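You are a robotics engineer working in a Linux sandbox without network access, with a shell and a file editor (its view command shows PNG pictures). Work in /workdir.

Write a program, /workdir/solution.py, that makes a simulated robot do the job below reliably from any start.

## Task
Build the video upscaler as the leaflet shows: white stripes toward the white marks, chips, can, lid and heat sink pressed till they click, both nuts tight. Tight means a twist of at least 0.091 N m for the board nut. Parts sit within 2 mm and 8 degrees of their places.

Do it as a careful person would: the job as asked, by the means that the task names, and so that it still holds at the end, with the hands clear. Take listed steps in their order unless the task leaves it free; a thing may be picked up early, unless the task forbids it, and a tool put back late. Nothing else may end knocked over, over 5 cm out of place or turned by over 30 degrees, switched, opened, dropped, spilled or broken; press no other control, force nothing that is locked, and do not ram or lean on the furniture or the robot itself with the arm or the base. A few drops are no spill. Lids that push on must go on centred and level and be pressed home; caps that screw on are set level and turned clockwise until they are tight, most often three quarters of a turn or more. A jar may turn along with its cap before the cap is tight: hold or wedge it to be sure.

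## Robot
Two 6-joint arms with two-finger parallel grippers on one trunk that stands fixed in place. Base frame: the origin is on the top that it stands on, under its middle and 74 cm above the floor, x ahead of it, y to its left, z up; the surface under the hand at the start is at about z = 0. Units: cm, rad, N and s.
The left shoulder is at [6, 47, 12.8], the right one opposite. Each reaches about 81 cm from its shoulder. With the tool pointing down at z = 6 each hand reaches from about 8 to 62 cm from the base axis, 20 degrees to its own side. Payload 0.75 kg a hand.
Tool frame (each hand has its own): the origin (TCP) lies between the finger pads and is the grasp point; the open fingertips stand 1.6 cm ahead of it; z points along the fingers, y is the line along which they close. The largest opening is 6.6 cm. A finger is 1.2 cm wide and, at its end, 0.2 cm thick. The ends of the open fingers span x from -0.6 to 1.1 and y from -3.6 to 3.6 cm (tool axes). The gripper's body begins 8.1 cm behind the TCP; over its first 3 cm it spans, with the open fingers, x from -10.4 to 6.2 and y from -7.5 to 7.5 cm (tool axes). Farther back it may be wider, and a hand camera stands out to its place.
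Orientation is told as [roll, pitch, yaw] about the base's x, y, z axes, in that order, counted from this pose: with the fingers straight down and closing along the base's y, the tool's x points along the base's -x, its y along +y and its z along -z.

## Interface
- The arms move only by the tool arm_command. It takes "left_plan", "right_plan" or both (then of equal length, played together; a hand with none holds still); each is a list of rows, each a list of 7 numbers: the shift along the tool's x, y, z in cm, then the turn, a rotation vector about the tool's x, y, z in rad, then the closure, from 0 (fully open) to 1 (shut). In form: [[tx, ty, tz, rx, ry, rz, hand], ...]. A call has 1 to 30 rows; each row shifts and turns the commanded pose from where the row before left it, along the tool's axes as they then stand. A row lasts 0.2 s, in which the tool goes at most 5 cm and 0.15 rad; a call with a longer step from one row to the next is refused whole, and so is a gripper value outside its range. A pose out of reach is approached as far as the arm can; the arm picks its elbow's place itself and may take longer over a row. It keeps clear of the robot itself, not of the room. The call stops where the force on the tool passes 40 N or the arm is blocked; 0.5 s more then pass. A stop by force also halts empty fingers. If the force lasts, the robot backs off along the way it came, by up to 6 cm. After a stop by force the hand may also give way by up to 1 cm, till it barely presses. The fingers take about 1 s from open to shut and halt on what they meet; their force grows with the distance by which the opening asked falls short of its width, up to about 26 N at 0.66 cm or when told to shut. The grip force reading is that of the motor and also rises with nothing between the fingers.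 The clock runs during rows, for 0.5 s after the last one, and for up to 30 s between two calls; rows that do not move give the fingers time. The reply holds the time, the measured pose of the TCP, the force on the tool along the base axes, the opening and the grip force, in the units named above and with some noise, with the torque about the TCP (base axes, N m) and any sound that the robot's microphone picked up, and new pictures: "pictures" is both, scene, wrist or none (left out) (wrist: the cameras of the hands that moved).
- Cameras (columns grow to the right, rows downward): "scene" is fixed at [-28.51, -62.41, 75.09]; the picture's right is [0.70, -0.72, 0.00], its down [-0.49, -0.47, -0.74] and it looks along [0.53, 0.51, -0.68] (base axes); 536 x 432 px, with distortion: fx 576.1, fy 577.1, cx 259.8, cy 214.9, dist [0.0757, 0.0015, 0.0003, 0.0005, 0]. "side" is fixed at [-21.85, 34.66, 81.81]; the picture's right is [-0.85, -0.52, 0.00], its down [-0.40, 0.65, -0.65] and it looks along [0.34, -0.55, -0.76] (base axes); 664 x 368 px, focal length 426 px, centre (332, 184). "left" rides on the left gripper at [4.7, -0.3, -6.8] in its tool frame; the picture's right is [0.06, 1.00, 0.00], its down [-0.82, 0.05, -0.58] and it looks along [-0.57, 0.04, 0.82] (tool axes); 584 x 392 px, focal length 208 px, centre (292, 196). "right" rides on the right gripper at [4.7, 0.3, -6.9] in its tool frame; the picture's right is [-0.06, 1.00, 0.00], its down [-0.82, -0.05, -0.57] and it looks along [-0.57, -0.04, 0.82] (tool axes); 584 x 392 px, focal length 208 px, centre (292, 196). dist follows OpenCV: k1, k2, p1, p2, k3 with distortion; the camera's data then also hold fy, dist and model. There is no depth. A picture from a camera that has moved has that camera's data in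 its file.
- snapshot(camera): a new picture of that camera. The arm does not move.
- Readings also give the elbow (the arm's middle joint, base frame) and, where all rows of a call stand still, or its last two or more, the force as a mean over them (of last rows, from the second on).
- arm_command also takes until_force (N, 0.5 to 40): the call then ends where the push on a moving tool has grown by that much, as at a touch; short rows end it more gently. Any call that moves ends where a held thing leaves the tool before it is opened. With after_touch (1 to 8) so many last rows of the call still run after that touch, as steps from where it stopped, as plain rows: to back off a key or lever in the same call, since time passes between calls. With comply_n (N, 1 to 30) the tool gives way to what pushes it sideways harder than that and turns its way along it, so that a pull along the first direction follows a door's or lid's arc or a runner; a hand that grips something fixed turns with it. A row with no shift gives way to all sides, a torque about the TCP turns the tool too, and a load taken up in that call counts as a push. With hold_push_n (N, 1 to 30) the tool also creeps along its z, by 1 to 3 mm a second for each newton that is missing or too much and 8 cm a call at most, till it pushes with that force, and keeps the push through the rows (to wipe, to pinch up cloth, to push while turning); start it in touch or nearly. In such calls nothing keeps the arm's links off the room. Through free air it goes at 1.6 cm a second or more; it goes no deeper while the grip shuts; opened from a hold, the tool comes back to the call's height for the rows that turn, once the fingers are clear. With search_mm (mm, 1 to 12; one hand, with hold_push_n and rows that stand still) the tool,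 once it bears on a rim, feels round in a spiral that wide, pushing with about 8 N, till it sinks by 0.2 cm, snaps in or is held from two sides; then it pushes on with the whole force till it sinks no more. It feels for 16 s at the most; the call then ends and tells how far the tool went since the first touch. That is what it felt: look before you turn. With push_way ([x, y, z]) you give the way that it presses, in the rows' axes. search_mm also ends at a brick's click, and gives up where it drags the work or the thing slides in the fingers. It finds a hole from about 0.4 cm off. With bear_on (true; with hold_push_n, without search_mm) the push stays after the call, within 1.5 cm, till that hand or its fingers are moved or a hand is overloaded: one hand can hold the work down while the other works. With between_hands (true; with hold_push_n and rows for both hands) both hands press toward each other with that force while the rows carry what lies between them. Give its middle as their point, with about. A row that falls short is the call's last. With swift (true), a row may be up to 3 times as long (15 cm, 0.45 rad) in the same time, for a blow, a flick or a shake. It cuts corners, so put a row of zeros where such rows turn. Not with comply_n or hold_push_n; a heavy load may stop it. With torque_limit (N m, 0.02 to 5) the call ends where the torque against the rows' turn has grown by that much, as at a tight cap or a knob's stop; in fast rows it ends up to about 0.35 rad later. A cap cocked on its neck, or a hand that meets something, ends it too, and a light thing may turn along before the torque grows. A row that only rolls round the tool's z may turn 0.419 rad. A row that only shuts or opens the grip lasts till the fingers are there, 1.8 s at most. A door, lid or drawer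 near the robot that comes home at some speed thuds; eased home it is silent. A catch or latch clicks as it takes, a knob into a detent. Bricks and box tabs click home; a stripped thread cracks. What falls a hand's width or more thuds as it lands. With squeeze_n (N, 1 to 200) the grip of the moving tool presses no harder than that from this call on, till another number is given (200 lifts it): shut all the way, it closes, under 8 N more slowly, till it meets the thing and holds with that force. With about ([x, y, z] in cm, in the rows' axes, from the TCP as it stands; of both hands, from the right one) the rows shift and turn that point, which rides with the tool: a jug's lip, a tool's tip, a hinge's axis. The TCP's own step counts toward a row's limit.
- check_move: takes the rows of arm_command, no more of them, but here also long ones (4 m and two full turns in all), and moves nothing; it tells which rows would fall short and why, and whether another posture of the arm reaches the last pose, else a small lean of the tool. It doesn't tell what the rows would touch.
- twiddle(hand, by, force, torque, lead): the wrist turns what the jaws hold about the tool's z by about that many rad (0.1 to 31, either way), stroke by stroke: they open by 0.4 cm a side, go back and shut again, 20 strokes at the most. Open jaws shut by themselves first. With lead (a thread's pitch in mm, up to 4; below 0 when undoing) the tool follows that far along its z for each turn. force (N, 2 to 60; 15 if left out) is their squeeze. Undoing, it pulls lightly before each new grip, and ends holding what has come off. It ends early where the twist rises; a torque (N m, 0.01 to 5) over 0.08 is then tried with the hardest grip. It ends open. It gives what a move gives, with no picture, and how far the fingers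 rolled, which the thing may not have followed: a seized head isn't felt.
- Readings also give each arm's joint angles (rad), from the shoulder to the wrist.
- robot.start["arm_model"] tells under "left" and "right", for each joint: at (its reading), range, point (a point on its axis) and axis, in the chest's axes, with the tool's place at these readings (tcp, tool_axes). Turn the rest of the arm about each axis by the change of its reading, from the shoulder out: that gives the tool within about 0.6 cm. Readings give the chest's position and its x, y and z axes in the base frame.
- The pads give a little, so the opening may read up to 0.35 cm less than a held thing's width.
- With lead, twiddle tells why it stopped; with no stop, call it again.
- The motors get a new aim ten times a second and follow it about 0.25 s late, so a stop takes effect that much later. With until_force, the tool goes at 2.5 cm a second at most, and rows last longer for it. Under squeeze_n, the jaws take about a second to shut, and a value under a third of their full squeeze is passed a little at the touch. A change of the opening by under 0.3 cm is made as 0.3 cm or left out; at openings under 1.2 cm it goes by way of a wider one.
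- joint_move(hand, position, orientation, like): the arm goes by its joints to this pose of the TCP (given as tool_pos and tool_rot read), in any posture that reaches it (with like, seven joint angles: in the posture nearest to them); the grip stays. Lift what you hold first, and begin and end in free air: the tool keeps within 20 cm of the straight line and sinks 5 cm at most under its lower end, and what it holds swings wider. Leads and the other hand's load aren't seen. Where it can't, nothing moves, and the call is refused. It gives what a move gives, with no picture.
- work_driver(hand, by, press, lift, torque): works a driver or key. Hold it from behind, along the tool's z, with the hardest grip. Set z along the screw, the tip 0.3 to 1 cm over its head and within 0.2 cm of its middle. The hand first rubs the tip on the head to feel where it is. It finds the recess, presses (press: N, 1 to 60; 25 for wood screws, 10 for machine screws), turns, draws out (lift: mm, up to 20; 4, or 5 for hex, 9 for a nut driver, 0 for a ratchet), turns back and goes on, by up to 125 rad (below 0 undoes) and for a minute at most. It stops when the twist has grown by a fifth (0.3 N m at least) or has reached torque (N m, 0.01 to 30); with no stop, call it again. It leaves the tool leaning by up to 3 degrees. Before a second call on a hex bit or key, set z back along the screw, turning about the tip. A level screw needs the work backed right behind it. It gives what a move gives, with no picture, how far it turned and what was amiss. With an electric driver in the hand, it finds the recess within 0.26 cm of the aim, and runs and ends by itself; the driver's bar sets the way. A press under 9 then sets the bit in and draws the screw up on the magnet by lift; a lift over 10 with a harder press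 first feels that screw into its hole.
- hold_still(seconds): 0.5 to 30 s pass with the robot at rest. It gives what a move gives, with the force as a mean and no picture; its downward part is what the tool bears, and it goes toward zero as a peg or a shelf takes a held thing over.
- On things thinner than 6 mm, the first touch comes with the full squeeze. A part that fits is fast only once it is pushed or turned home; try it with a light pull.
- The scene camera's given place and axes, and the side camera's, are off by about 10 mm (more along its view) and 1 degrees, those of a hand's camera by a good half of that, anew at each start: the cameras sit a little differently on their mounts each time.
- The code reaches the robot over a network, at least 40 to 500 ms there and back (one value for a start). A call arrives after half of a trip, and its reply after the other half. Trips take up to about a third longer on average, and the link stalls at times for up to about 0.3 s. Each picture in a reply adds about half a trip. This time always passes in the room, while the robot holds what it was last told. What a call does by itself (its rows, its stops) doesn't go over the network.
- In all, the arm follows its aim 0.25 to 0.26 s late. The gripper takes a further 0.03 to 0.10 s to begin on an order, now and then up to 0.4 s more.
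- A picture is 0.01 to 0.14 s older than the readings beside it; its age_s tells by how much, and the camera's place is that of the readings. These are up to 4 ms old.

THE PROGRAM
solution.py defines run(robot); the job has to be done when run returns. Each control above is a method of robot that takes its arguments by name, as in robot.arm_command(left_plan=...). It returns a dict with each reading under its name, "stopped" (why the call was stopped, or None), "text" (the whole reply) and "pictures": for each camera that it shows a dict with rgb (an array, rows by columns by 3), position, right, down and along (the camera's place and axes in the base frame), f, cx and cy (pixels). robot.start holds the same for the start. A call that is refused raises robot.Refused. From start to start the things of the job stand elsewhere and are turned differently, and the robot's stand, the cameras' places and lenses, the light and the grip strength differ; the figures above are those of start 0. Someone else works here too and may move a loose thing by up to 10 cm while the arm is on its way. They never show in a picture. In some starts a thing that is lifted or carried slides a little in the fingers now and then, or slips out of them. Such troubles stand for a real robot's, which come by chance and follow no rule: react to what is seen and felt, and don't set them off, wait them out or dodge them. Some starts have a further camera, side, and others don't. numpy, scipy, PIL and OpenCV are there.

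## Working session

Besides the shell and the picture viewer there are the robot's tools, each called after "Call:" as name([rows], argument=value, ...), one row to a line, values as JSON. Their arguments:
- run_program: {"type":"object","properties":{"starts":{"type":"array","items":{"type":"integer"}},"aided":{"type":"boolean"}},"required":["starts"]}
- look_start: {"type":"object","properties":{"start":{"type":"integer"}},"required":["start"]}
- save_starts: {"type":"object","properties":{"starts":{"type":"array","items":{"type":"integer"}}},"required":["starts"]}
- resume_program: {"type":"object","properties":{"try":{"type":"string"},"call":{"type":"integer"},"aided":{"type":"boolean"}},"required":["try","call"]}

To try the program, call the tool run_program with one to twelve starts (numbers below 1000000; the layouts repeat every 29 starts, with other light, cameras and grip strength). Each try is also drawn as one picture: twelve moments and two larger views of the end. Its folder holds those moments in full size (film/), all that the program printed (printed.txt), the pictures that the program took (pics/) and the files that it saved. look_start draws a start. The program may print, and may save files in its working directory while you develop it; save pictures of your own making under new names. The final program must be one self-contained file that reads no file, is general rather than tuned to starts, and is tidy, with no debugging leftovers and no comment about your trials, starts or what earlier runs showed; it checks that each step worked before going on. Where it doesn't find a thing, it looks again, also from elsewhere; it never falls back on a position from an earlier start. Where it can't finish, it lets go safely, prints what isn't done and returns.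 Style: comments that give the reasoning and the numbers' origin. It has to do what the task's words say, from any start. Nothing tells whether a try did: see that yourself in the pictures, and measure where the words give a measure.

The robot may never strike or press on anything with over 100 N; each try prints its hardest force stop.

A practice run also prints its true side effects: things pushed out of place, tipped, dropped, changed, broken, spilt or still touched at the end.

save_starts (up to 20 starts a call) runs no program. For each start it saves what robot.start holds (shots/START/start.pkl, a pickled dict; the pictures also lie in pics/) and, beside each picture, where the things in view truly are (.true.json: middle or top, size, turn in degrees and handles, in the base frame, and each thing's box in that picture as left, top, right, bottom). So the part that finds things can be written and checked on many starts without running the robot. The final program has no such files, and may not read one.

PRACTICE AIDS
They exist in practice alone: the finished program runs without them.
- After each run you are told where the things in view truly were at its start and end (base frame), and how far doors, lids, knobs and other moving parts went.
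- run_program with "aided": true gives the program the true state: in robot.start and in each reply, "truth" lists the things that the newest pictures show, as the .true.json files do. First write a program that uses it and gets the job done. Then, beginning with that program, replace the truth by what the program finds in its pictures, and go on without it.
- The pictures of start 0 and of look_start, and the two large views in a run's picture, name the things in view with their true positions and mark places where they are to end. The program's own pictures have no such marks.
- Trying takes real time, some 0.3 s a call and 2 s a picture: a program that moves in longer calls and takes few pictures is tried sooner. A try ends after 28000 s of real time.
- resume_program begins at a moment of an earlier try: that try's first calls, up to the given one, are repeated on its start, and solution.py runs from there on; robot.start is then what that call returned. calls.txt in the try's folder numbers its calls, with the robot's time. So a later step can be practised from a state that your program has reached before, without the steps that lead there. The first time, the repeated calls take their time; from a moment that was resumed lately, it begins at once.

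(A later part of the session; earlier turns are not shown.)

```bash
cd /workdir && wc -l src/*.py && cat mk.sh && cat src/a_geo.py src/b_see.py
```

```text
  123 src/a_geo.py
  214 src/b_see.py
  267 src/c_arm.py
  243 src/d_parts.py
  601 src/e_job.py
 1448 total
# dev build: keeps the #DBG lines;  "sh mk.sh final" strips them
if [ "$1" = final ]; then cat src/[a-e]_*.py | grep -v '#DBG' > solution.py; else cat src/[a-e]_*.py "$@" > solution.py; fi
from dataclasses import dataclass, replace

import cv2
import numpy as np
from scipy.optimize import least_squares
from scipy.spatial.transform import Rotation
from scipy.special import expit

# ------------------------------------------------------------------------------------ geometry
# A pose is a 4 x 4 matrix; a twist is (shift in cm, rotation vector in rad).


def pose(place=(0, 0, 0), turn=(0, 0, 0)):
    m = np.eye(4)
    m[:3, :3] = cv2.Rodrigues(np.array(turn, float))[0]
    m[:3, 3] = place
    return m


def from_twist(v):
    return pose(v[:3], v[3:6])


def to_twist(m):
    return np.r_[m[:3, 3], Rotation.from_matrix(m[:3, :3]).as_rotvec()]


def inverse(m):
    out = np.eye(4)
    out[:3, :3] = m[:3, :3].T
    out[:3, 3] = -m[:3, :3].T @ m[:3, 3]
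    return out


def carry(m, points):
    return np.asarray(points, float) @ m[:3, :3].T + m[:3, 3]


def level(x, y, z, yaw=0.0):
    return pose((x, y, z), (0, 0, yaw))


def yaw_of(m):
    return np.arctan2(m[1, 0], m[0, 0])


def apart(a, b):
    """How far apart two poses are, seen from above."""
    return np.linalg.norm(a[:2, 3] - b[:2, 3])


def shifted(m, by):
    """The pose moved along the base axes."""
    return pose(by) @ m


def moved(m, twist):
    """The pose moved, and turned on the spot, by a twist along the base axes."""
    out = pose(turn=twist[3:]) @ m
    out[:3, 3] = m[:3, 3] + twist[:3]
    return out


def gap_between(target, now):
    """The twist, along the base axes, that takes one pose to another."""
    turn = Rotation.from_matrix(target[:3, :3] @ now[:3, :3].T).as_rotvec()
    return np.r_[target[:3, 3] - now[:3, 3], turn]


DOWN = pose(turn=(0, np.pi, 0))  # the tool's axes at roll = pitch = yaw = 0


def read_pose(reply, side):
    m = pose(reply[side + "_tool_pos"])
    m[:3, :3] = Rotation.from_euler("xyz", reply[side + "_tool_rot"]).as_matrix() @ DOWN[:3, :3]
    return m


class Chain:
    """Kinematics of one arm, from the robot's own model of it."""

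    JOINTS = [0, 1, 3, 4, 5, 6]  # the third of the seven readings is a dummy

    def __init__(self, start, side):
        model, chest = start["arm_model"][side], np.array(start["chest position"])
        self.at = np.array(model["at"])[self.JOINTS]
        self.limits = np.array(model["range"])[self.JOINTS]
        self.points = np.array(model["point"])[self.JOINTS] + chest
        axes = np.array(model["axis"])[self.JOINTS]
        self.axes = axes / np.linalg.norm(axes, axis=1, keepdims=True)
        self.tool = pose(model["tcp"] + chest)
        self.tool[:3, :3] = Rotation.from_matrix(np.transpose(model["tool_axes"])).as_matrix()

    def links(self, q):
        out = [np.eye(4)]
        for axis, point, angle in zip(self.axes, self.points, q - self.at):
            step = pose(turn=axis * angle)
            step[:3, 3] = point - step[:3, :3] @ point
            out.append(out[-1] @ step)
        return out

    def forward(self, q):
        return self.links(q)[-1] @ self.tool

    def jacobian(self, q):
        links = self.links(q)
        tcp = (links[-1] @ self.tool)[:3, 3]
        axes = np.array([m[:3, :3] @ a for m, a in zip(links, self.axes)])
        points = np.array([carry(m, p) for m, p in zip(links, self.points)])
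        return np.r_[np.cross(axes, tcp - points).T, axes.T]

    def solve(self, target, q):
        """The joint angles near q that give the pose, or None where it is out of reach."""
        q = np.array(q, float)
        for _ in range(40):
            step = np.linalg.solve(self.jacobian(q), gap_between(target, self.forward(q)))
            size = np.abs(step).max()
            if size < 1e-6:
                return q
            q += step * min(1.0, 0.3 / size)
        return None


# -------------------------------------------------------------------------------------- seeing
FOCAL, CENTRE = 207.8, np.array([291.5, 195.5])  # the hand camera, in OpenCV's pixel counting


def project(to_camera, points):
    p = carry(to_camera, points)
    return CENTRE + FOCAL * p[..., :2] / np.maximum(p[..., 2:], 0.5)


def sample(image, pixels):
    pixels = pixels.astype(np.float32)
    return cv2.remap(image, pixels[..., 0], pixels[..., 1], cv2.INTER_CUBIC,
                     borderMode=cv2.BORDER_REPLICATE)


def inside(image, pixels, margin=2):
    size = np.array(image.shape[1::-1])
    return np.all((pixels >= margin) & (pixels < size - 1 - margin), axis=-1)


def peak_offset(a, b, c):
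    """Where the parabola through three equally spaced values has its top."""
    return 0.5 * (a - c) / np.minimum(a - 2 * b + c, -1e-9)


def fit_pose(camera, guess, prior, spread, points, pixels, normals, scale):
    """The pose that puts each model point on its line (pixel, normal) in the picture.

    The fit is robust beyond `scale` px, and is held to the pose `prior` by `spread`, one
    standard deviation for each part of the twist. Returns it with the misses in px.
    """
    view = inverse(camera)

    def misses(v):
        return np.sum((project(view @ prior @ from_twist(v), points) - pixels) * normals, axis=1)

    v = to_twist(inverse(prior) @ guess)
    for _ in range(6):
        miss = misses(v)
        jac = np.array([(misses(v + d) - miss) / 1e-5 for d in np.eye(6) * 1e-5]).T
        weight = 1 / (scale ** 2 + miss ** 2)
        hold = 1 / np.square(spread)
        v = v - np.linalg.solve((jac.T * weight) @ jac + np.diag(hold),
                                (jac.T * weight) @ miss + hold * v)
    return prior @ from_twist(v), misses(v)


def edge(a, b, outward, step=0.1, trim=0.1):
    """Points along a straight edge, each with the edge's way and its outward side (n x 3 x 3)."""
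    a, b = np.array(a, float), np.array(b, float)
    length = np.linalg.norm(b - a)
    along, count = (b - a) / length, max(1, int((length - 2 * trim) / step) + 1)
    return np.array([[(a + b) / 2 + s * along, along, outward]
                     for s in (np.arange(count) - (count - 1) / 2) * step])


def outline(corners, z=0.0, step=0.1, trim=0.1):
    """The edges of a level polygon that runs anticlockwise."""
    sides = []
    for a, b in zip(corners, np.roll(corners, -1, axis=0)):
        outward = np.array([b[1] - a[1], a[0] - b[0], 0]) / np.linalg.norm(b - a)
        sides.append(edge((*a, z), (*b, z), outward, step, trim))
    return np.concatenate(sides)


def box(x0, x1, y0, y1):
    return np.array([(x0, y0), (x1, y0), (x1, y1), (x0, y1)], float)


def ring(x, y, radius, count):
    """A polygon whose sides touch a circle."""
    angles = 2 * np.pi * (np.arange(count) + 0.5) / count
    return [x, y] + radius / np.cos(np.pi / count) * np.c_[np.cos(angles), np.sin(angles)]


def find_edges(channel, to_camera, edges, reach, either=False):
    """For each model edge, the steepest outward fall (or change) of a channel within `reach` px.

    Returns the pixels, the edges' normals in the picture and the slopes found.
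    """
    at = project(to_camera, edges[:, 0])
    along, outward = (project(to_camera, edges[:, 0] + 0.01 * edges[:, k]) - at for k in (1, 2))
    along /= np.linalg.norm(along, axis=1, keepdims=True) + 1e-12
    normal = along[:, ::-1] * [1, -1]
    normal *= np.sign(np.sum(normal * outward, axis=1, keepdims=True))
    steps = np.arange(-reach - 1, reach + 1.01, 0.5)
    line = at[:, None] + steps[:, None] * normal[:, None]
    profile = sum(sample(channel, line + k * along[:, None]) for k in (-1, 0, 1)) / 3
    fall = profile[:, :-2] - profile[:, 2:]
    fall = np.abs(fall) if either else fall
    rows, best = np.arange(len(at)), fall[:, 1:-1].argmax(axis=1) + 1
    a, b, c = (fall[rows, best + k] for k in (-1, 0, 1))
    good = (b >= a) & (b >= c) & inside(channel, at)
    shift = steps[best + 1] + 0.5 * np.clip(peak_offset(a, b, c), -1, 1)
    return at + shift[:, None] * normal, normal, b * good


# The board's frame: origin at the middle of the printed board's top, x away from the white marks.
BOARD_TOP = 1.4  # cm above the bench
BOARD_EDGE = box(-9.2, 9.2, -6.2, 6.2)
# What covers the blue print: three chip sockets, the can's socket, the fence and the header.
BOARD_COVERED = [box(-8.2, -2.3, 3.0, 5.0), box(-8.4, -4.5, -1.0, 1.0), box(-8.4, -4.5, -5.0, -3.0),
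                 box(-1.9, 0.7, -4.9, -3.5), box(-1.9, 1.5, -1.6, 1.2), box(6.4, 7.2, -1.3, 1.3)]
# The print's free-standing solder pads: x, y and the number of dots, which stand in a row along y.
PADS = np.array([
    (-8.74, -1.12, 2), (-8.73, 3.26, 1), (-8.22, -1.47, 2), (-8.10, 1.94, 3), (-8.03, 1.40, 1),
    (-7.39, 2.28, 3), (-6.55, -1.45, 2), (-5.42, 1.61, 2), (-4.82, 2.68, 2), (-4.22, -5.67, 1),
    (-4.18, 2.59, 3), (-3.93, -4.28, 3), (-3.88, 1.76, 3), (-3.48, -5.89, 1), (-3.22, 1.86, 2),
    (-2.71, 2.35, 3), (-2.66, -4.17, 2), (-2.44, -0.27, 2), (-2.21, 5.30, 3), (-2.12, -5.88, 1),
    (-2.04, 2.63, 2), (-1.60, -2.85, 1), (-1.51, 2.71, 3), (-1.01, 2.85, 1), (-0.62, -2.22, 3),
    (0.20, -2.61, 1), (0.34, 5.89, 1), (0.38, 3.55, 3), (0.76, -2.01, 2), (1.24, -3.55, 2),
    (1.27, 4.98, 2), (1.41, -4.63, 2), (1.56, -2.93, 3), (1.73, 2.64, 3), (1.76, 0.16, 2),
    (1.79, -1.57, 2), (2.02, -2.29, 2), (2.12, 1.38, 2), (2.12, -4.47, 3), (2.19, -0.22, 2),
    (2.29, 3.45, 1), (2.37, -2.64, 1), (2.55, 5.89, 1), (2.56, 2.99, 3), (2.79, -4.42, 1),
    (2.95, 2.27, 3), (2.99, -2.44, 2), (3.61, 5.80, 1), (3.83, 2.85, 3), (4.00, 3.69, 2),
    (4.48, -3.58, 3), (5.27, 3.87, 3), (5.28, -1.73, 1), (5.49, -3.31, 1), (5.99, 4.90, 1),
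    (6.31, 1.64, 2), (6.32, 2.68, 2), (6.34, -1.84, 2), (6.48, 3.24, 2), (7.00, -3.42, 3),
    (7.13, -1.98, 3), (7.54, -4.56, 3), (7.76, -0.93, 1), (7.83, -0.19, 1), (7.91, -1.86, 3),
    (8.06, 0.72, 2), (8.14, -0.31, 3), (8.39, -3.29, 3), (8.51, -1.65, 3), (8.75, 3.97, 3)])
PAD_POINTS = PADS * [1, 1, 0]
DOT_PITCH, DOT_SIGMA = 0.125, 0.035  # cm; a dot of 0.14 cm is taken as a Gaussian


def blueness(rgb):
    r, g, b = np.moveaxis(rgb.astype(np.float32), -1, 0)
    return (b - np.maximum(r, g)) / (b + 20)


def find_pads(red, to_camera, reach):
    """Matches a drawing of each pad within `reach` px. Returns the pads found and their pixels."""
    at = project(to_camera, PAD_POINTS)
    slope = np.stack([project(to_camera, PAD_POINTS + d) - at for d in np.eye(3)[:2] * 0.01], -1)
    slope /= 0.01
    found, pixels = [], []
    for k in np.flatnonzero(inside(red, at, reach + 14)):
        count, jac = int(PADS[k, 2]), slope[k]
        blur = DOT_SIGMA ** 2 * jac @ jac.T + 0.7 ** 2 * np.eye(2)
        dots = np.outer((np.arange(count) - (count - 1) / 2) * DOT_PITCH, jac[:, 1])
        w, h = np.minimum(12, np.ceil(np.abs(dots[0]) + 3 * np.sqrt(np.diag(blur)))).astype(int)
        u, v = np.round(at[k]).astype(int)
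        grid = np.stack(np.meshgrid(np.arange(u - w, u + w + 1), np.arange(v - h, v + h + 1)), -1)
        d = grid[:, :, None] - at[k] - dots
        drawing = np.exp(-0.5 * np.sum(d @ np.linalg.inv(blur) * d, axis=-1)).sum(axis=-1)
        window = red[v - h - reach:v + h + reach + 1, u - w - reach:u + w + reach + 1]
        score = cv2.matchTemplate(window, drawing.astype(np.float32), cv2.TM_CCOEFF_NORMED)
        j, i = np.unravel_index(score.argmax(), score.shape)
        if score[j, i] > 0.75 and 0 < min(i, j) and max(i, j) < 2 * reach:
            fine = [peak_offset(*score[j, i - 1:i + 2]), peak_offset(*score[j - 1:j + 2, i])]
            found.append(k)
            pixels.append(at[k] + [i - reach, j - reach] + fine)
    return np.array(found, int), np.reshape(pixels, (-1, 2))


def fit_board(rgb, camera, guess, spread, reaches=(5, 2)):
    """The board's pose from its pads, with the pads that agree on it and their pixels."""
    red, board = rgb[..., 0].astype(np.float32), guess
    for reach in reaches:
        found, pixels = find_pads(red, inverse(camera) @ board, reach)
        if len(found) < 6:
            return guess, found, pixels
        lines = (np.repeat(PAD_POINTS[found], 2, axis=0), np.repeat(pixels, 2, axis=0),
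                 np.tile(np.eye(2), (len(found), 1)))
        for scale in (reach / 2, 0.2):
            board, miss = fit_pose(camera, board, guess, spread, *lines, scale)
    good = np.linalg.norm(miss.reshape(-1, 2), axis=1) < 0.6
    return board, found[good], pixels[good]


def bench_grid(middle, half, z, step):
    """Points of a level square, as rows along y by columns along x."""
    ticks = np.arange(-half, half + step / 2, step)
    x, y = np.meshgrid(middle[0] + ticks, middle[1] + ticks)
    return np.stack([x, y, np.full_like(x, z)], axis=-1)


def draw(shapes, half, step, yaw):
    """A top view of filled polygons (corners, value), turned by yaw, on a grid as bench_grid's."""
    n = int(round(half / step))
    image = np.zeros((2 * n + 1, 2 * n + 1), np.float32)
    turn = level(0, 0, 0, yaw)[:2, :2]
    for corners, value in shapes:
        fixed = np.round((corners @ turn.T / step + n) * 16).astype(np.int32)
        cv2.fillConvexPoly(image, fixed, float(value), shift=4)
    return image


def search_board(rgb, camera, middle, half):
    """The board's pose with no guess but a patch of bench; the camera may be some degrees off."""
    blue, step = blueness(rgb), 0.25
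    grid = bench_grid(middle, half + 13, BOARD_TOP, step)
    pixels = project(inverse(camera), grid)
    top = (sample(blue, pixels) > 0.12) * inside(blue, pixels).astype(np.float32)
    # Blue counts for the board where its print is, and against it on the rim and the sockets.
    shapes = [(box(-10.7, 10.7, -7.7, 7.7), -1), (BOARD_EDGE, 1)]
    shapes += [(corners, -1) for corners in BOARD_COVERED]
    tries = []
    for yaw in np.radians(np.arange(0, 360, 4)):
        score = cv2.matchTemplate(top, draw(shapes, 13, step, yaw), cv2.TM_CCORR)
        j, i = np.unravel_index(score.argmax(), score.shape)
        tries.append((score[j, i], level(*grid[j + 52, i + 52], yaw)))
    rough = max(tries, key=lambda t: t[0])[1]
    edges, spread = outline(BOARD_EDGE, 0, 0.4, 0.6), [2, 2, 1.5, 0.1, 0.1, 0.2]
    fits = []
    for guess in (rough, rough @ level(0, 0, 0, np.pi)):  # only the pads tell the ends apart
        board = guess
        for reach in (12, 6, 3):
            pixels, normals, fall = find_edges(blue, inverse(camera) @ board, edges, reach)
            good = fall > 0.03
            board, _ = fit_pose(camera, board, guess, spread, edges[good, 0], pixels[good],
                                normals[good], reach / 4)
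        fits.append(fit_board(rgb, camera, board, spread, (4, 3, 2)))
    return max(fits, key=lambda fit: len(fit[1]))
```

```bash
cd /workdir && cat src/c_arm.py
```

```text
# -------------------------------------------------------------------------------------- moving
OPENING = 6.6  # cm, the fingers wide open
TIP = 1.6  # cm from the TCP to the fingertips
MOUNT = from_twist([4.651, 0.264, -6.868, -0.468, -0.498, 1.576])  # the camera, as drawn
# How far each joint's aim must lead it, either way, before friction lets it follow (rad).
STICK = np.array([0.003, 0.017, 0.008, 0.005, 0.003, 0.002])
SAG = np.array([0.0, 0.020, 0.007, 0.0, 0.002, 0.0])  # how far its weight pulls each joint down
STIFF = np.array([150, 300, 330, 40, 120, 40])  # N m per rad
STEP = 0.13  # cm; the motors' aims ignore changes of less than a millimetre


LOG=[];TAG=[""] #DBG
class Trouble(Exception):
    """A step did not work; it may be tried again."""


class Arm:
    """One arm. Poses given to it are true ones: it allows for the joints' offsets."""

    def __init__(self, robot, side):
        self.robot, self.side = robot, side
        self.chain = Chain(robot.start, side)
        self.offsets, self.mount = np.zeros(6), MOUNT
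        self.closure = 0.0
        self.clicks = 0
        self.take(robot.start)
        self.aim = self.chain.forward(self.q)

    def take(self, reply):
        """Notes a reply's readings. The pose is told more finely than the joint angles."""
        self.reply = reply
        coarse = np.array(reply[self.side + "_joint angles"])[Chain.JOINTS]
        fine = self.chain.solve(read_pose(reply, self.side), coarse)
        self.q = coarse if fine is None else fine
        if reply.get('heard') or reply.get('stopped'): print('   EXTRA',reply['time_s'],reply.get('heard'),reply.get('stopped')) #DBG
        self.clicks += "snap" in str(reply.get("heard"))
        self.gap = reply[self.side + "_finger_gap"]
        self.force = np.array(reply.get(self.side + "_mean force", reply[self.side + "_ft_force"]))
        # About the hand's own axis, only the last joint's friction shows in the torque.
        self.torque = -read_pose(reply, self.side)[:3, 2] @ reply[self.side + "_moment"]
        return reply

    @property
    def tool(self):
        return self.chain.forward(self.q + self.offsets)

    @property
    def camera(self):
        return self.tool @ self.mount

    def joints_for(self, target, near=None):
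        q = self.chain.solve(target, (self.q if near is None else near) + self.offsets)
        if q is None or np.any(np.clip(q - self.offsets, *self.chain.limits.T) != q - self.offsets):
            raise Trouble("a pose is out of reach")
        return q - self.offsets

    def rows(self, *aims, pace=4.5):
        """Rows that lead from the present aim through others, at most `pace` cm and 0.14 rad each."""
        rows = []
        for start, aim in zip((self.aim, *aims), aims):
            turn = to_twist(inverse(start) @ aim)[3:]
            shift = aim[:3, 3] - start[:3, 3]
            n = int(max(np.linalg.norm(shift) / pace, np.linalg.norm(turn) / 0.14)) + 1
            axes = [(start @ pose(turn=turn * k / n))[:3, :3] for k in range(n)]
            rows += [[*(a.T @ shift / n), *(turn / n), self.closure] for a in axes]
        return rows

    def play(self, rows, **options):
        for k in range(0, len(rows), 30):
            plan = [[float(v) for v in row] for row in rows[k:k + 30]]
            self.take(self.robot.arm_command(**{self.side + "_plan": plan}, **options))
            if self.reply["stopped"]:
                self.aim = self.chain.forward(self.q)
                return False
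            for row in plan:
                self.aim = self.aim @ from_twist(row)
        return True

    def rest(self, rows=1):
        return [[0, 0, 0, 0, 0, 0, self.closure]] * rows

    def aim_at(self, q, way):
        """The aim that brings the joints to q against their weight and friction, moving this way."""
        reach = np.linalg.norm(self.chain.forward(q)[:2, 3] - self.chain.points[0, :2])
        grow = np.array([1, reach / 50, 1, 1, 1, 1])  # the shoulder's load grows with the reach
        return self.chain.forward(q + grow * (np.clip(way / 0.002, -1, 1) * STICK - SAG))

    def travel(self, *targets, pace=3.0):
        """Goes along straight lines, to within about 0.3 cm."""
        q, aims = self.q, []
        for start, target in zip((self.tool, *targets), targets):
            twist = gap_between(target, start)
            n = int(max(np.linalg.norm(twist[:3]) / pace, np.linalg.norm(twist[3:]) / 0.1)) + 1
            for k in range(1, n + 1):
                before, q = q, self.joints_for(moved(start, twist * k / n), q)
                if not aims:
                    aims.append(self.aim_at(before, q - before))
                aims.append(self.aim_at(q, q - before))
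        if not self.play(self.rows(*aims)):
            return False
        miss = gap_between(targets[-1], self.tool)
        if np.linalg.norm(miss[:3])>.8: print('  SHORT',targets[-1][:3,3],miss) #DBG
        if np.linalg.norm(miss[:3]) < 2.5 and np.linalg.norm(miss[3:]) < 0.12:
            return True
        self.reset_aim()  # the robot has cut rows short, so later ones would go astray
        return False

    def reset_aim(self):
        """Names the aim outright, in free air. Rows only shift it, so it is unknown at the start
        and after a stop."""
        self.aim = self.aim_at(self.q, np.zeros(6))
        turn = Rotation.from_matrix(self.aim[:3, :3] @ DOWN[:3, :3]).as_euler("xyz")
        before=self.tool #DBG
        self.take(self.robot.joint_move(hand=self.side, position=self.aim[:3, 3].tolist(),
                                        orientation=turn.tolist(),
                                        like=np.insert(self.q, 2, 0).tolist()))
        print('  reset',gap_between(self.tool,before),self.reply['stopped']) #DBG

    def nudge(self, twist):
        return self.play(self.rows(moved(self.aim, twist), pace=0.5))

    def push(self, newtons):
        """Bears down that much harder, straight down: each joint is bent by its share."""
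        jac = self.chain.jacobian(self.q)
        bend = -jac[2] / 100 * newtons / STIFF
        return self.play(self.rows(moved(self.aim, jac @ bend), pace=0.3) + self.rest(2))

    def descend(self, goal, end, touch):
        """Steps down over a pose to the height `end` above it, or till something bears the hand.

        Joints that keep moving one way follow far more finely than joints that hunt, so the hand
        is steered while it sinks. A halt only counts below the height `touch`. Returns the height.
        """
        outward = np.r_[goal[:2, 3] - self.chain.points[0, :2], 0]
        outward /= np.linalg.norm(outward)
        lag, forces = 0.0, []
        s='' #DBG
        for step in range(60):
            error = gap_between(goal, self.tool)
            height = -error[2]
            s+=' (%d %d %d|%.0f)'%(round(100*np.cross(outward,error[:3])[2]),round(-100*outward@error[:3]),round(100*height),self.force[2]) #DBG
            if np.linalg.norm(error[:2]) > 1.5:
                raise Trouble("the hand is held off its way")
            forces.append(self.force[2])
            borne = self.force[2] - min(np.median(forces[:5]), 6)
            if height < end + 0.05 or lag > 0.9 or (lag > 0.4 and borne > 4) or borne > 12:
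                break
            # The arm gives way outward as it sticks and slips, so that error is met more gently.
            error[:3] = 0.9 * error[:3] - 0.4 * outward * (outward @ error[:3])
            error[2] = -STEP
            error[3:] *= 0.8 if step < 4 else 0.0
            if not self.nudge(error):
                break
            sunk = height - (self.tool[2, 3] - goal[2, 3])
            lag = max(0.0, lag + STEP - sunk) if height < touch else 0.0
        print('  down',step,s,np.round(gap_between(goal,self.tool)[3:]*1000)) #DBG
        return self.tool[2, 3] - goal[2, 3]

    def rise(self, by, pace=0.5):
        return self.travel(shifted(self.tool, (0, 0, by)), pace=pace)

    def roll(self, angle, step, **options):
        """Turns the hand clockwise about its own axis."""
        n = int(np.ceil(abs(angle) / step))
        return self.play([[0, 0, 0, 0, 0, angle / n, self.closure]] * n, **options)

    def twist(self):
        """The torque that holds the hand back from turning clockwise; the mean of six readings."""
        readings = []
        for _ in range(6):
            self.play(self.rest(1))
            readings.append(self.torque)
        return np.mean(readings)

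    def grip(self, gap):
        self.closure = float(np.clip(1 - gap / OPENING, 0, 1))
        self.play(self.rest(1))

    def ease(self):
        """Takes the arm's weight off the work, so that the hand stays put when it opens."""
        self.play(self.rest(3))
        if self.force[2] > 6:
            self.push(4 - self.force[2])

    def let_go(self, gap, rise):
        self.ease()
        self.grip(min(gap, OPENING))
        self.rise(rise)

    def look(self):
        self.play(self.rest(1), pictures="wrist")
        rgb = self.reply["pictures"][self.side]["rgb"]
        LOG.append(dict(tag=TAG[0], rgb=rgb, q=self.q, cam=self.camera, tool=self.tool, gap=self.gap, truth=self.reply.get("truth"), t=self.reply["time_s"], mount=self.mount)) #DBG
        return View(rgb, self.camera, behind_fingers(self, rgb.shape, 2))


def hand_at(x, y, z, yaw, lean=0.0):
    """The tool with its fingertips' middle at a point, leaning away from its camera's side."""
    return level(x, y, z, yaw) @ DOWN @ pose(turn=(0, -lean, 0)) @ pose((0, 0, -TIP))


def calibrate(arm, views, board):
    """Fits the joints' offsets, the camera's mount and the board's place to pads seen.

    Each view is (joint readings, pads, their pixels). Returns the board and the rms miss in px.
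    """
    def unpack(x):
        return x[:6], MOUNT @ from_twist(x[6:12]), level(x[12], x[13], BOARD_TOP, x[14])

    def misses(x):
        offsets, mount, place = unpack(x)
        out = [project(inverse(arm.chain.forward(q + offsets) @ mount) @ place, PAD_POINTS[pads])
               - pixels for q, pads, pixels in views]
        return np.r_[np.concatenate(out).ravel(), x[:12] / spread]

    spread = np.array([0.003] + [0.05] * 5 + [1.0] * 3 + [0.05] * 3)
    x = np.r_[arm.offsets, to_twist(inverse(MOUNT) @ arm.mount), board[:2, 3], yaw_of(board)]
    fit = least_squares(misses, x, x_scale="jac")
    arm.offsets, arm.mount, board = unpack(fit.x)
    return board, np.sqrt(np.mean(fit.fun[:-12] ** 2))


def finger_edges(gap):
    """The outline of both fingertips as the hand camera sees it, in the tool's frame."""
    sides = []
    for s in (-1, 1):
        y = s * (gap / 2 + 0.02)
        sides += [edge((-0.19, y, TIP), (-0.39, y, -2.0), (-1, 0, 0), trim=0.3),
                  edge((-0.19, y, TIP), (0.87, y, TIP), (0, -s, 1), 0.05, 0.15),
                  edge((0.87, y + s * 0.05, TIP), (1.38, y + s * 1.24, -1.0), (1, 0, 0), trim=0.3)]
    return np.concatenate(sides)


def behind_fingers(arm, shape, margin):
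    """The pixels that the fingers cover: their tips' outline, drawn on to the picture's rim."""
    mask = np.zeros(shape[:2], np.uint8)
    for s in (-1, 1):
        y = s * arm.gap / 2
        far, near, out, back = project(inverse(arm.mount), [
            (-0.19, y, TIP), (0.87, y, TIP), (1.38, y + s * 1.24, -1.0), (-0.39, y, -2.0)])
        bend = near + 1.5 * (out - near)
        corners = [far, near, bend, bend + (s * 300, -10), bend + (s * 300, 300),
                   far + 6 * (back - far)]
        cv2.fillPoly(mask, [np.round(corners).astype(np.int32)], 1)
    return cv2.dilate(mask, np.ones((2 * margin + 1,) * 2, np.uint8))


def square_fingers(arm, pictures):
    """Finds the last joint's offset, which only shows in how the fingers lie in the picture.

    The fingers are grey and the bench and board are not, so they stand out in the mean colour
    strength of some pictures. Returns the share of their outline that was found.
    """
    colour = np.mean([np.ptp(rgb, axis=2) for rgb in pictures], axis=0).astype(np.float32)
    edges, hand = finger_edges(arm.gap), np.eye(4)
    for reach in (14, 8, 4, 2):
        pixels, normals, fall = find_edges(-colour, inverse(arm.mount) @ hand, edges, reach)
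        good = fall > 2
        hand, miss = fit_pose(arm.mount, hand, np.eye(4), [0.1, 0.1, 0.1, 0.001, 0.001, 0.1],
                              edges[good, 0], pixels[good], normals[good], reach / 4)
    roll = yaw_of(hand)
    arm.offsets[5] += roll
    arm.mount = level(0, 0, 0, -roll) @ arm.mount
    print('fingers',to_twist(hand)) #DBG
    return np.sum(np.abs(miss) < 1) / len(edges)
```

```bash
cd /workdir && cat src/d_parts.py
```

```text
# --------------------------------------------------------------------------------------- parts
# A part's frame has its origin at the middle of its top, x away from the stripe, z up.


def prism(corners, top=0.0, foot=None):
    return np.array([(x, y, z) for z in {top, top if foot is None else foot} for x, y in corners])


def slab(half_x, half_y):
    return box(-half_x, half_x, -half_y, half_y)


def grey(rgb):
    return rgb.astype(np.float32).mean(axis=2, keepdims=True)


def colour(rgb):
    return rgb.astype(np.float32)


@dataclass
class Kind:
    """What is known of a kind of part; lengths in cm, measured in close pictures of it."""
    name: str
    width: float  # where the jaws take it
    length: float  # along the jaws
    tall: float  # from its foot to its top
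    stand: float  # the foam under it in the tray
    depth: float  # how far below its top the fingertips go
    symmetry: int  # how often it looks the same in a full turn; 0 if it is round
    regions: list  # each is some convex bodies of one shade, the later covering the earlier
    shades: list  # of the ground and the regions: one row for each way that light may fall
    patch: np.ndarray  # the body whose picture is searched for
    core: np.ndarray  # the body whose picture is fitted; it leaves out rims that may glint
    least: float  # the likeness from close by that other things stay under
    mark: float = 0  # how much lighter the last region is at least, or darker if below 0
    grounds: tuple = ()  # the shades of the ground where it does not lie in the tray
    channel: object = grey


def chip(name, half, text):
    top, patch = slab(half, 0.69), prism(slab(half + 0.2, 0.89), 0, -0.35)
    stripe = box(0.135 - half, 0.5 - half, -0.62, 0.62)
    regions = [[prism(top, 0, -0.35)], [prism(top)], [prism(box(*line)) for line in text],
               [prism(stripe)]]
    return Kind(name, 1.55, 2 * half, 0.65, 0.5, 0.42, 1, regions, [(130, 70, 40, 80, 210)], patch, patch,
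                least=0.7, mark=80, grounds=(65,))


LONG_CHIP = chip("long scaler chip", 2.575, [(-1.45, 1.85, 0.08, 0.44), (-0.85, 1.25, -0.44, -0.08)])
FRAME_CHIP = chip("frame store chip", 1.575, [(-0.85, 1.25, 0.06, 0.33), (-0.6, 1.0, -0.33, -0.06)])
CAN = Kind("clock can", 1.27, 2.0, 0.8, 0.5, 0.45, 1,
           [[prism(slab(1.0, 0.6))], [prism(box(-0.93, -0.55, -0.48, 0.48))],
            [prism(box(-0.47, 0.83, -0.26, 0.26))],
            [prism(box(-0.38, -0.05, -0.11, 0.11)), prism(box(0.07, 0.74, -0.12, 0.12))]],
           [(125, metal, 205, 185, 110) for metal in (110, 150, 210)],
           prism(slab(1.2, 0.8)), prism(box(-0.8, 0.8, -0.45, 0.45)),
           least=0.55, mark=-25, grounds=(75,))
LID = Kind("shield lid", 3.0, 3.6, 0.8, 0.0, 0.5, 2,
           [[prism(ring(x, y, 0.1, 8)) for x in (-1, 0, 1) for y in (-0.6, 0.6)]],
           [(130, 40)], prism(slab(1.45, 1.1)), prism(slab(1.45, 1.1)), least=0.5, mark=-15)
SINK = Kind("heat sink", 1.3, 2.4, 2.2, 0.0, 1.0, 2,
            [[prism(slab(1.18, 0.67), 0, -2.2)], [prism(slab(1.18, 0.67))]],
            [(130, 35, 35)], prism(slab(1.4, 0.9)), prism(slab(1.4, 0.9), 0.1, -2.3),
            least=0.75, grounds=(75,))
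OUTPUT = Kind("output board", 4.1, 1.5, 1.5, 0.0, 0.9, 1,
              [[prism(box(-0.55, 0.55, y - 0.45, y + 0.45))] for y in (1.38, 0, -1.38)],
              [((40, 40, 40), (190, 35, 35), (200, 200, 200), (190, 150, 25))],
              prism(slab(0.75, 2.0)), prism(slab(0.75, 2.0)), least=0.7, channel=colour)
NUT = Kind("board nut", 1.5, 1.5, 1.2, 0.0, 0.8, 0,
           [[prism(ring(0, 0, 0.75, 24), 0, -1.2)], [prism(ring(0, 0, 0.74, 24))],
            [prism(ring(0, 0, 0.26, 12))]],
           [((140, 140, 140), (160, 120, 40), np.multiply((120, 90, 25), shine), (70, 55, 20))
            for shine in (1, 1.9)], prism(ring(0, 0, 0.95, 16)), prism(ring(0, 0, 0.52, 16)),
           least=0.68, mark=-16, grounds=((50, 115, 80), (30, 50, 125)), channel=colour)


@dataclass
class View:
    rgb: np.ndarray
    camera: np.ndarray
    hidden: np.ndarray  # the pixels that the fingers cover


def top_view(view, grid, channel=colour):
    """A picture's values at a grid of points, and which of these points it shows."""
    pixels = project(inverse(view.camera), grid)
    seen = inside(view.rgb, pixels) & (sample(view.hidden, pixels) == 0)
    return np.maximum(sample(channel(view.rgb), pixels), 0), seen


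def bare_bench(views, grid):
    """Which points of a grid show the bench's green mat in some view."""
    bare = False
    for view in views:
        top, seen = top_view(view, grid)
        r, g, b = cv2.split(top)
        bare = bare | seen & (g - np.maximum(r, b) > 0.05 * (g + 20))
    return bare


def find_changes(before, after, grid):
    """The patches that differ between two scans, each point as the nearest camera sees it.

    Returns each as (weight, pose), with the pose's x along the patch.
    """
    change, nearest = np.zeros(grid.shape[:2], np.float32), np.full(grid.shape[:2], np.inf)
    for old, new in zip(before, after):
        (a, seen), (b, seen_now) = top_view(old, grid), top_view(new, grid)
        a, b = (cv2.GaussianBlur(np.log(top + 20), (0, 0), 0.6) for top in (a, b))
        seen = cv2.erode(np.uint8(seen & seen_now), None, iterations=3) > 0
        b -= np.median((b - a)[seen])  # the exposure changes from picture to picture
        distance = np.linalg.norm(grid - new.camera[:3, 3], axis=-1)
        use = seen & (distance < nearest)
        # A shade counts as new only where no neighbouring point had it.
        change[use] = np.maximum(b - cv2.dilate(a, None), cv2.erode(a, None) - b).max(axis=2)[use]
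        nearest[use] = distance[use]
    change = cv2.GaussianBlur(np.clip(change - 0.1, 0, 0.3), (0, 0), 1.5)
    find_changes.dbg=change #DBG
    count, labels = cv2.connectedComponents(np.uint8(change > 0.05))
    patches = []
    for label in range(1, count):
        points, weights = grid[labels == label], change[labels == label]
        if len(points) > 30:
            (xx, xy), (_, yy) = np.cov(points[:, :2].T, aweights=weights)
            patches.append((weights.sum(), level(*np.average(points, 0, weights),
                                                 np.arctan2(2 * xy, xx - yy) / 2)))
    return patches


def on_any_ground(kind):
    """The kind as it may look on the bench or the board too, at the price of more false finds."""
    more = [(ground, *shades[1:]) for ground in kind.grounds for shades in kind.shades]
    return replace(kind, shades=kind.shades + more)


def correlate(layers, patterns):
    return sum(cv2.matchTemplate(layer, pattern.astype(np.float32), cv2.TM_CCORR)
               for layer, pattern in zip(layers, patterns))


def search_part(kind, view, middle, half, yaws, step=0.1):
    """Matches drawings of the part with a top view of a level square, in each of some turns.

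    Logarithms of the shades are compared, less a plane for the light; a likeness of 1 means the
    same pattern at the same contrast. Returns the best places as (likeness, pose), in order.
    """
    n = int(np.linalg.norm(kind.patch[:, :2], axis=1).max() / step) + 2
    grid = bench_grid(middle, half + n * step, middle[2], step)
    top, seen = top_view(view, grid, kind.channel)
    layers = np.array(cv2.split(np.log((cv2.GaussianBlur(top, (0, 0), 0.04 / step) + 20) / 100)))
    hull = cv2.convexHull(kind.patch[:, :2].astype(np.float32))[:, 0]
    shapes = [(body[body[:, 2] == 0, :2], k + 1) for k, bodies in enumerate(kind.regions)
              for body in bodies]
    scores = []
    for yaw in yaws:
        mask = draw([(hull, 1)], n * step, step, yaw)
        y, x = np.indices(mask.shape)
        light = np.linalg.qr(np.c_[mask.ravel(), (mask * x).ravel(), (mask * y).ravel()])[0]
        own = correlate([np.sum(layers ** 2, axis=0)], [mask])
        for plane in light.T:
            own -= correlate([layers.sum(axis=0)], [plane.reshape(mask.shape)]) ** 2 / len(layers)
        labels = draw(shapes, (n + 1 / 3) * step, step / 3, yaw).astype(int)
        likeness = []
        for shades in kind.shades:
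            drawing = cv2.GaussianBlur(np.array(shades, np.float32)[labels], (0, 0), 0.24 / step)
            drawing = np.log(np.array(cv2.split(drawing[1::3, 1::3])) + 20) * mask
            drawing -= (light @ (light.T @ drawing.mean(axis=0).ravel())).reshape(mask.shape)
            likeness.append(2 * correlate(layers, drawing) / (np.abs(own) + np.sum(drawing ** 2)))
        whole = correlate([np.float32(seen)], [mask]) > 0.9 * mask.sum()
        scores.append(np.max(likeness, axis=0) * whole)
    best, turn = np.max(scores, axis=0), np.argmax(scores, axis=0)
    found = []
    for _ in range(4):
        j, i = np.unravel_index(best.argmax(), best.shape)
        found.append((best[j, i], level(*grid[j + n, i + n], yaws[turn[j, i]])))
        cv2.circle(best, (int(i), int(j)), int(1.3 / step), 0.0, -1)
    return found


def depth_in(body, to_camera, pixels):
    """How far each pixel lies inside the outline of a convex body, in px."""
    corners = project(to_camera, body)
    corners = corners[cv2.convexHull(corners.astype(np.float32), returnPoints=False)[:, 0]]
    along = np.roll(corners, -1, axis=0) - corners
    inward = along[:, ::-1] * [-1, 1] / (np.linalg.norm(along, axis=1, keepdims=True) + 1e-9)
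    return (pixels @ inward.T - np.sum(corners * inward, axis=1)).min(axis=1)


def shares(kind, to_camera, pixels, blur):
    """A column for each region's share of each pixel, and three for a sloping ground."""
    columns = [sum(expit(1.7 * depth_in(body, to_camera, pixels) / blur) for body in bodies)
               for bodies in kind.regions]
    return np.c_[np.transpose(columns), np.ones(len(pixels)), (pixels - pixels.mean(axis=0)) / 50]


def fit_part(kind, views, guess, spread, blurs=(1.6, 1.0, 1.0)):
    """The pose at which a part's regions, each of whatever shade suits it, explain the pictures.

    `spread` says how far each part of the twist may go. Returns the pose and how much lighter
    the last region is than what it covers.
    """
    spread = np.array(spread, float) * [1, 1, 1, 1, 1, kind.symmetry > 0]
    free, v = np.flatnonzero(spread), np.zeros(6)
    for blur in blurs:
        patches = []
        for view in views:
            to_camera = inverse(view.camera) @ guess
            corners = project(to_camera @ from_twist(v), kind.core)
            low = np.clip(corners.min(axis=0), 0, view.rgb.shape[1::-1]).astype(int)
            high = np.clip(corners.max(axis=0) + 1, 0, view.rgb.shape[1::-1]).astype(int)
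            pixels = np.mgrid[low[0]:high[0], low[1]:high[1]].reshape(2, -1).T
            keep = depth_in(kind.core, to_camera @ from_twist(v), pixels) > 0
            pixels = pixels[keep & (view.hidden[pixels[:, 1], pixels[:, 0]] == 0)]
            if len(pixels) < 50:
                return guess, 0.0
            # The camera's own blur is about 0.87 px.
            soft = cv2.GaussianBlur(kind.channel(view.rgb), (0, 0), np.sqrt(blur ** 2 - 0.75))
            values = soft[pixels[:, 1], pixels[:, 0]].reshape(len(pixels), -1)
            patches.append((to_camera, pixels, values, np.ones((len(pixels), 1))))
        for _ in range(3):
            normal, right = np.diag(1 / spread[free] ** 2), -v[free] / spread[free] ** 2
            for to_camera, pixels, values, weight in patches:
                columns = shares(kind, to_camera @ from_twist(v), pixels, blur)
                solver = np.linalg.pinv(columns * weight, 1e-4)
                shades = solver @ (values * weight)
                miss = values - columns @ shades
                noise = 1.5 * np.median(np.abs(miss)) + 0.5
                jac = []
                for d in np.eye(6)[free] * 1e-3:
                    change = shares(kind, to_camera @ from_twist(v + d), pixels, blur) - columns
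                    change = change @ shades * weight / 1e-3
                    jac.append((change - (columns * weight) @ (solver @ change)).ravel())
                jac = np.array(jac) / (4 * noise)  # neighbouring pixels are far from independent
                normal += jac @ jac.T
                right += jac @ (miss * weight).ravel() / (4 * noise)
                weight[:] = (1 + np.mean(miss ** 2, axis=1, keepdims=True) / (2.5 * noise) ** 2) ** -0.5
            v[free] += np.linalg.solve(normal, right)
    fit_part.dbg=[pixels, values, columns @ shades, shades, np.sqrt(np.diag(np.linalg.inv(normal)))] #DBG
    fit_part.ex=1 - np.mean(miss ** 2) / np.mean(values.var(axis=0) + 1) #DBG
    return guess @ from_twist(v), shades[len(kind.regions) - 1].mean()
```

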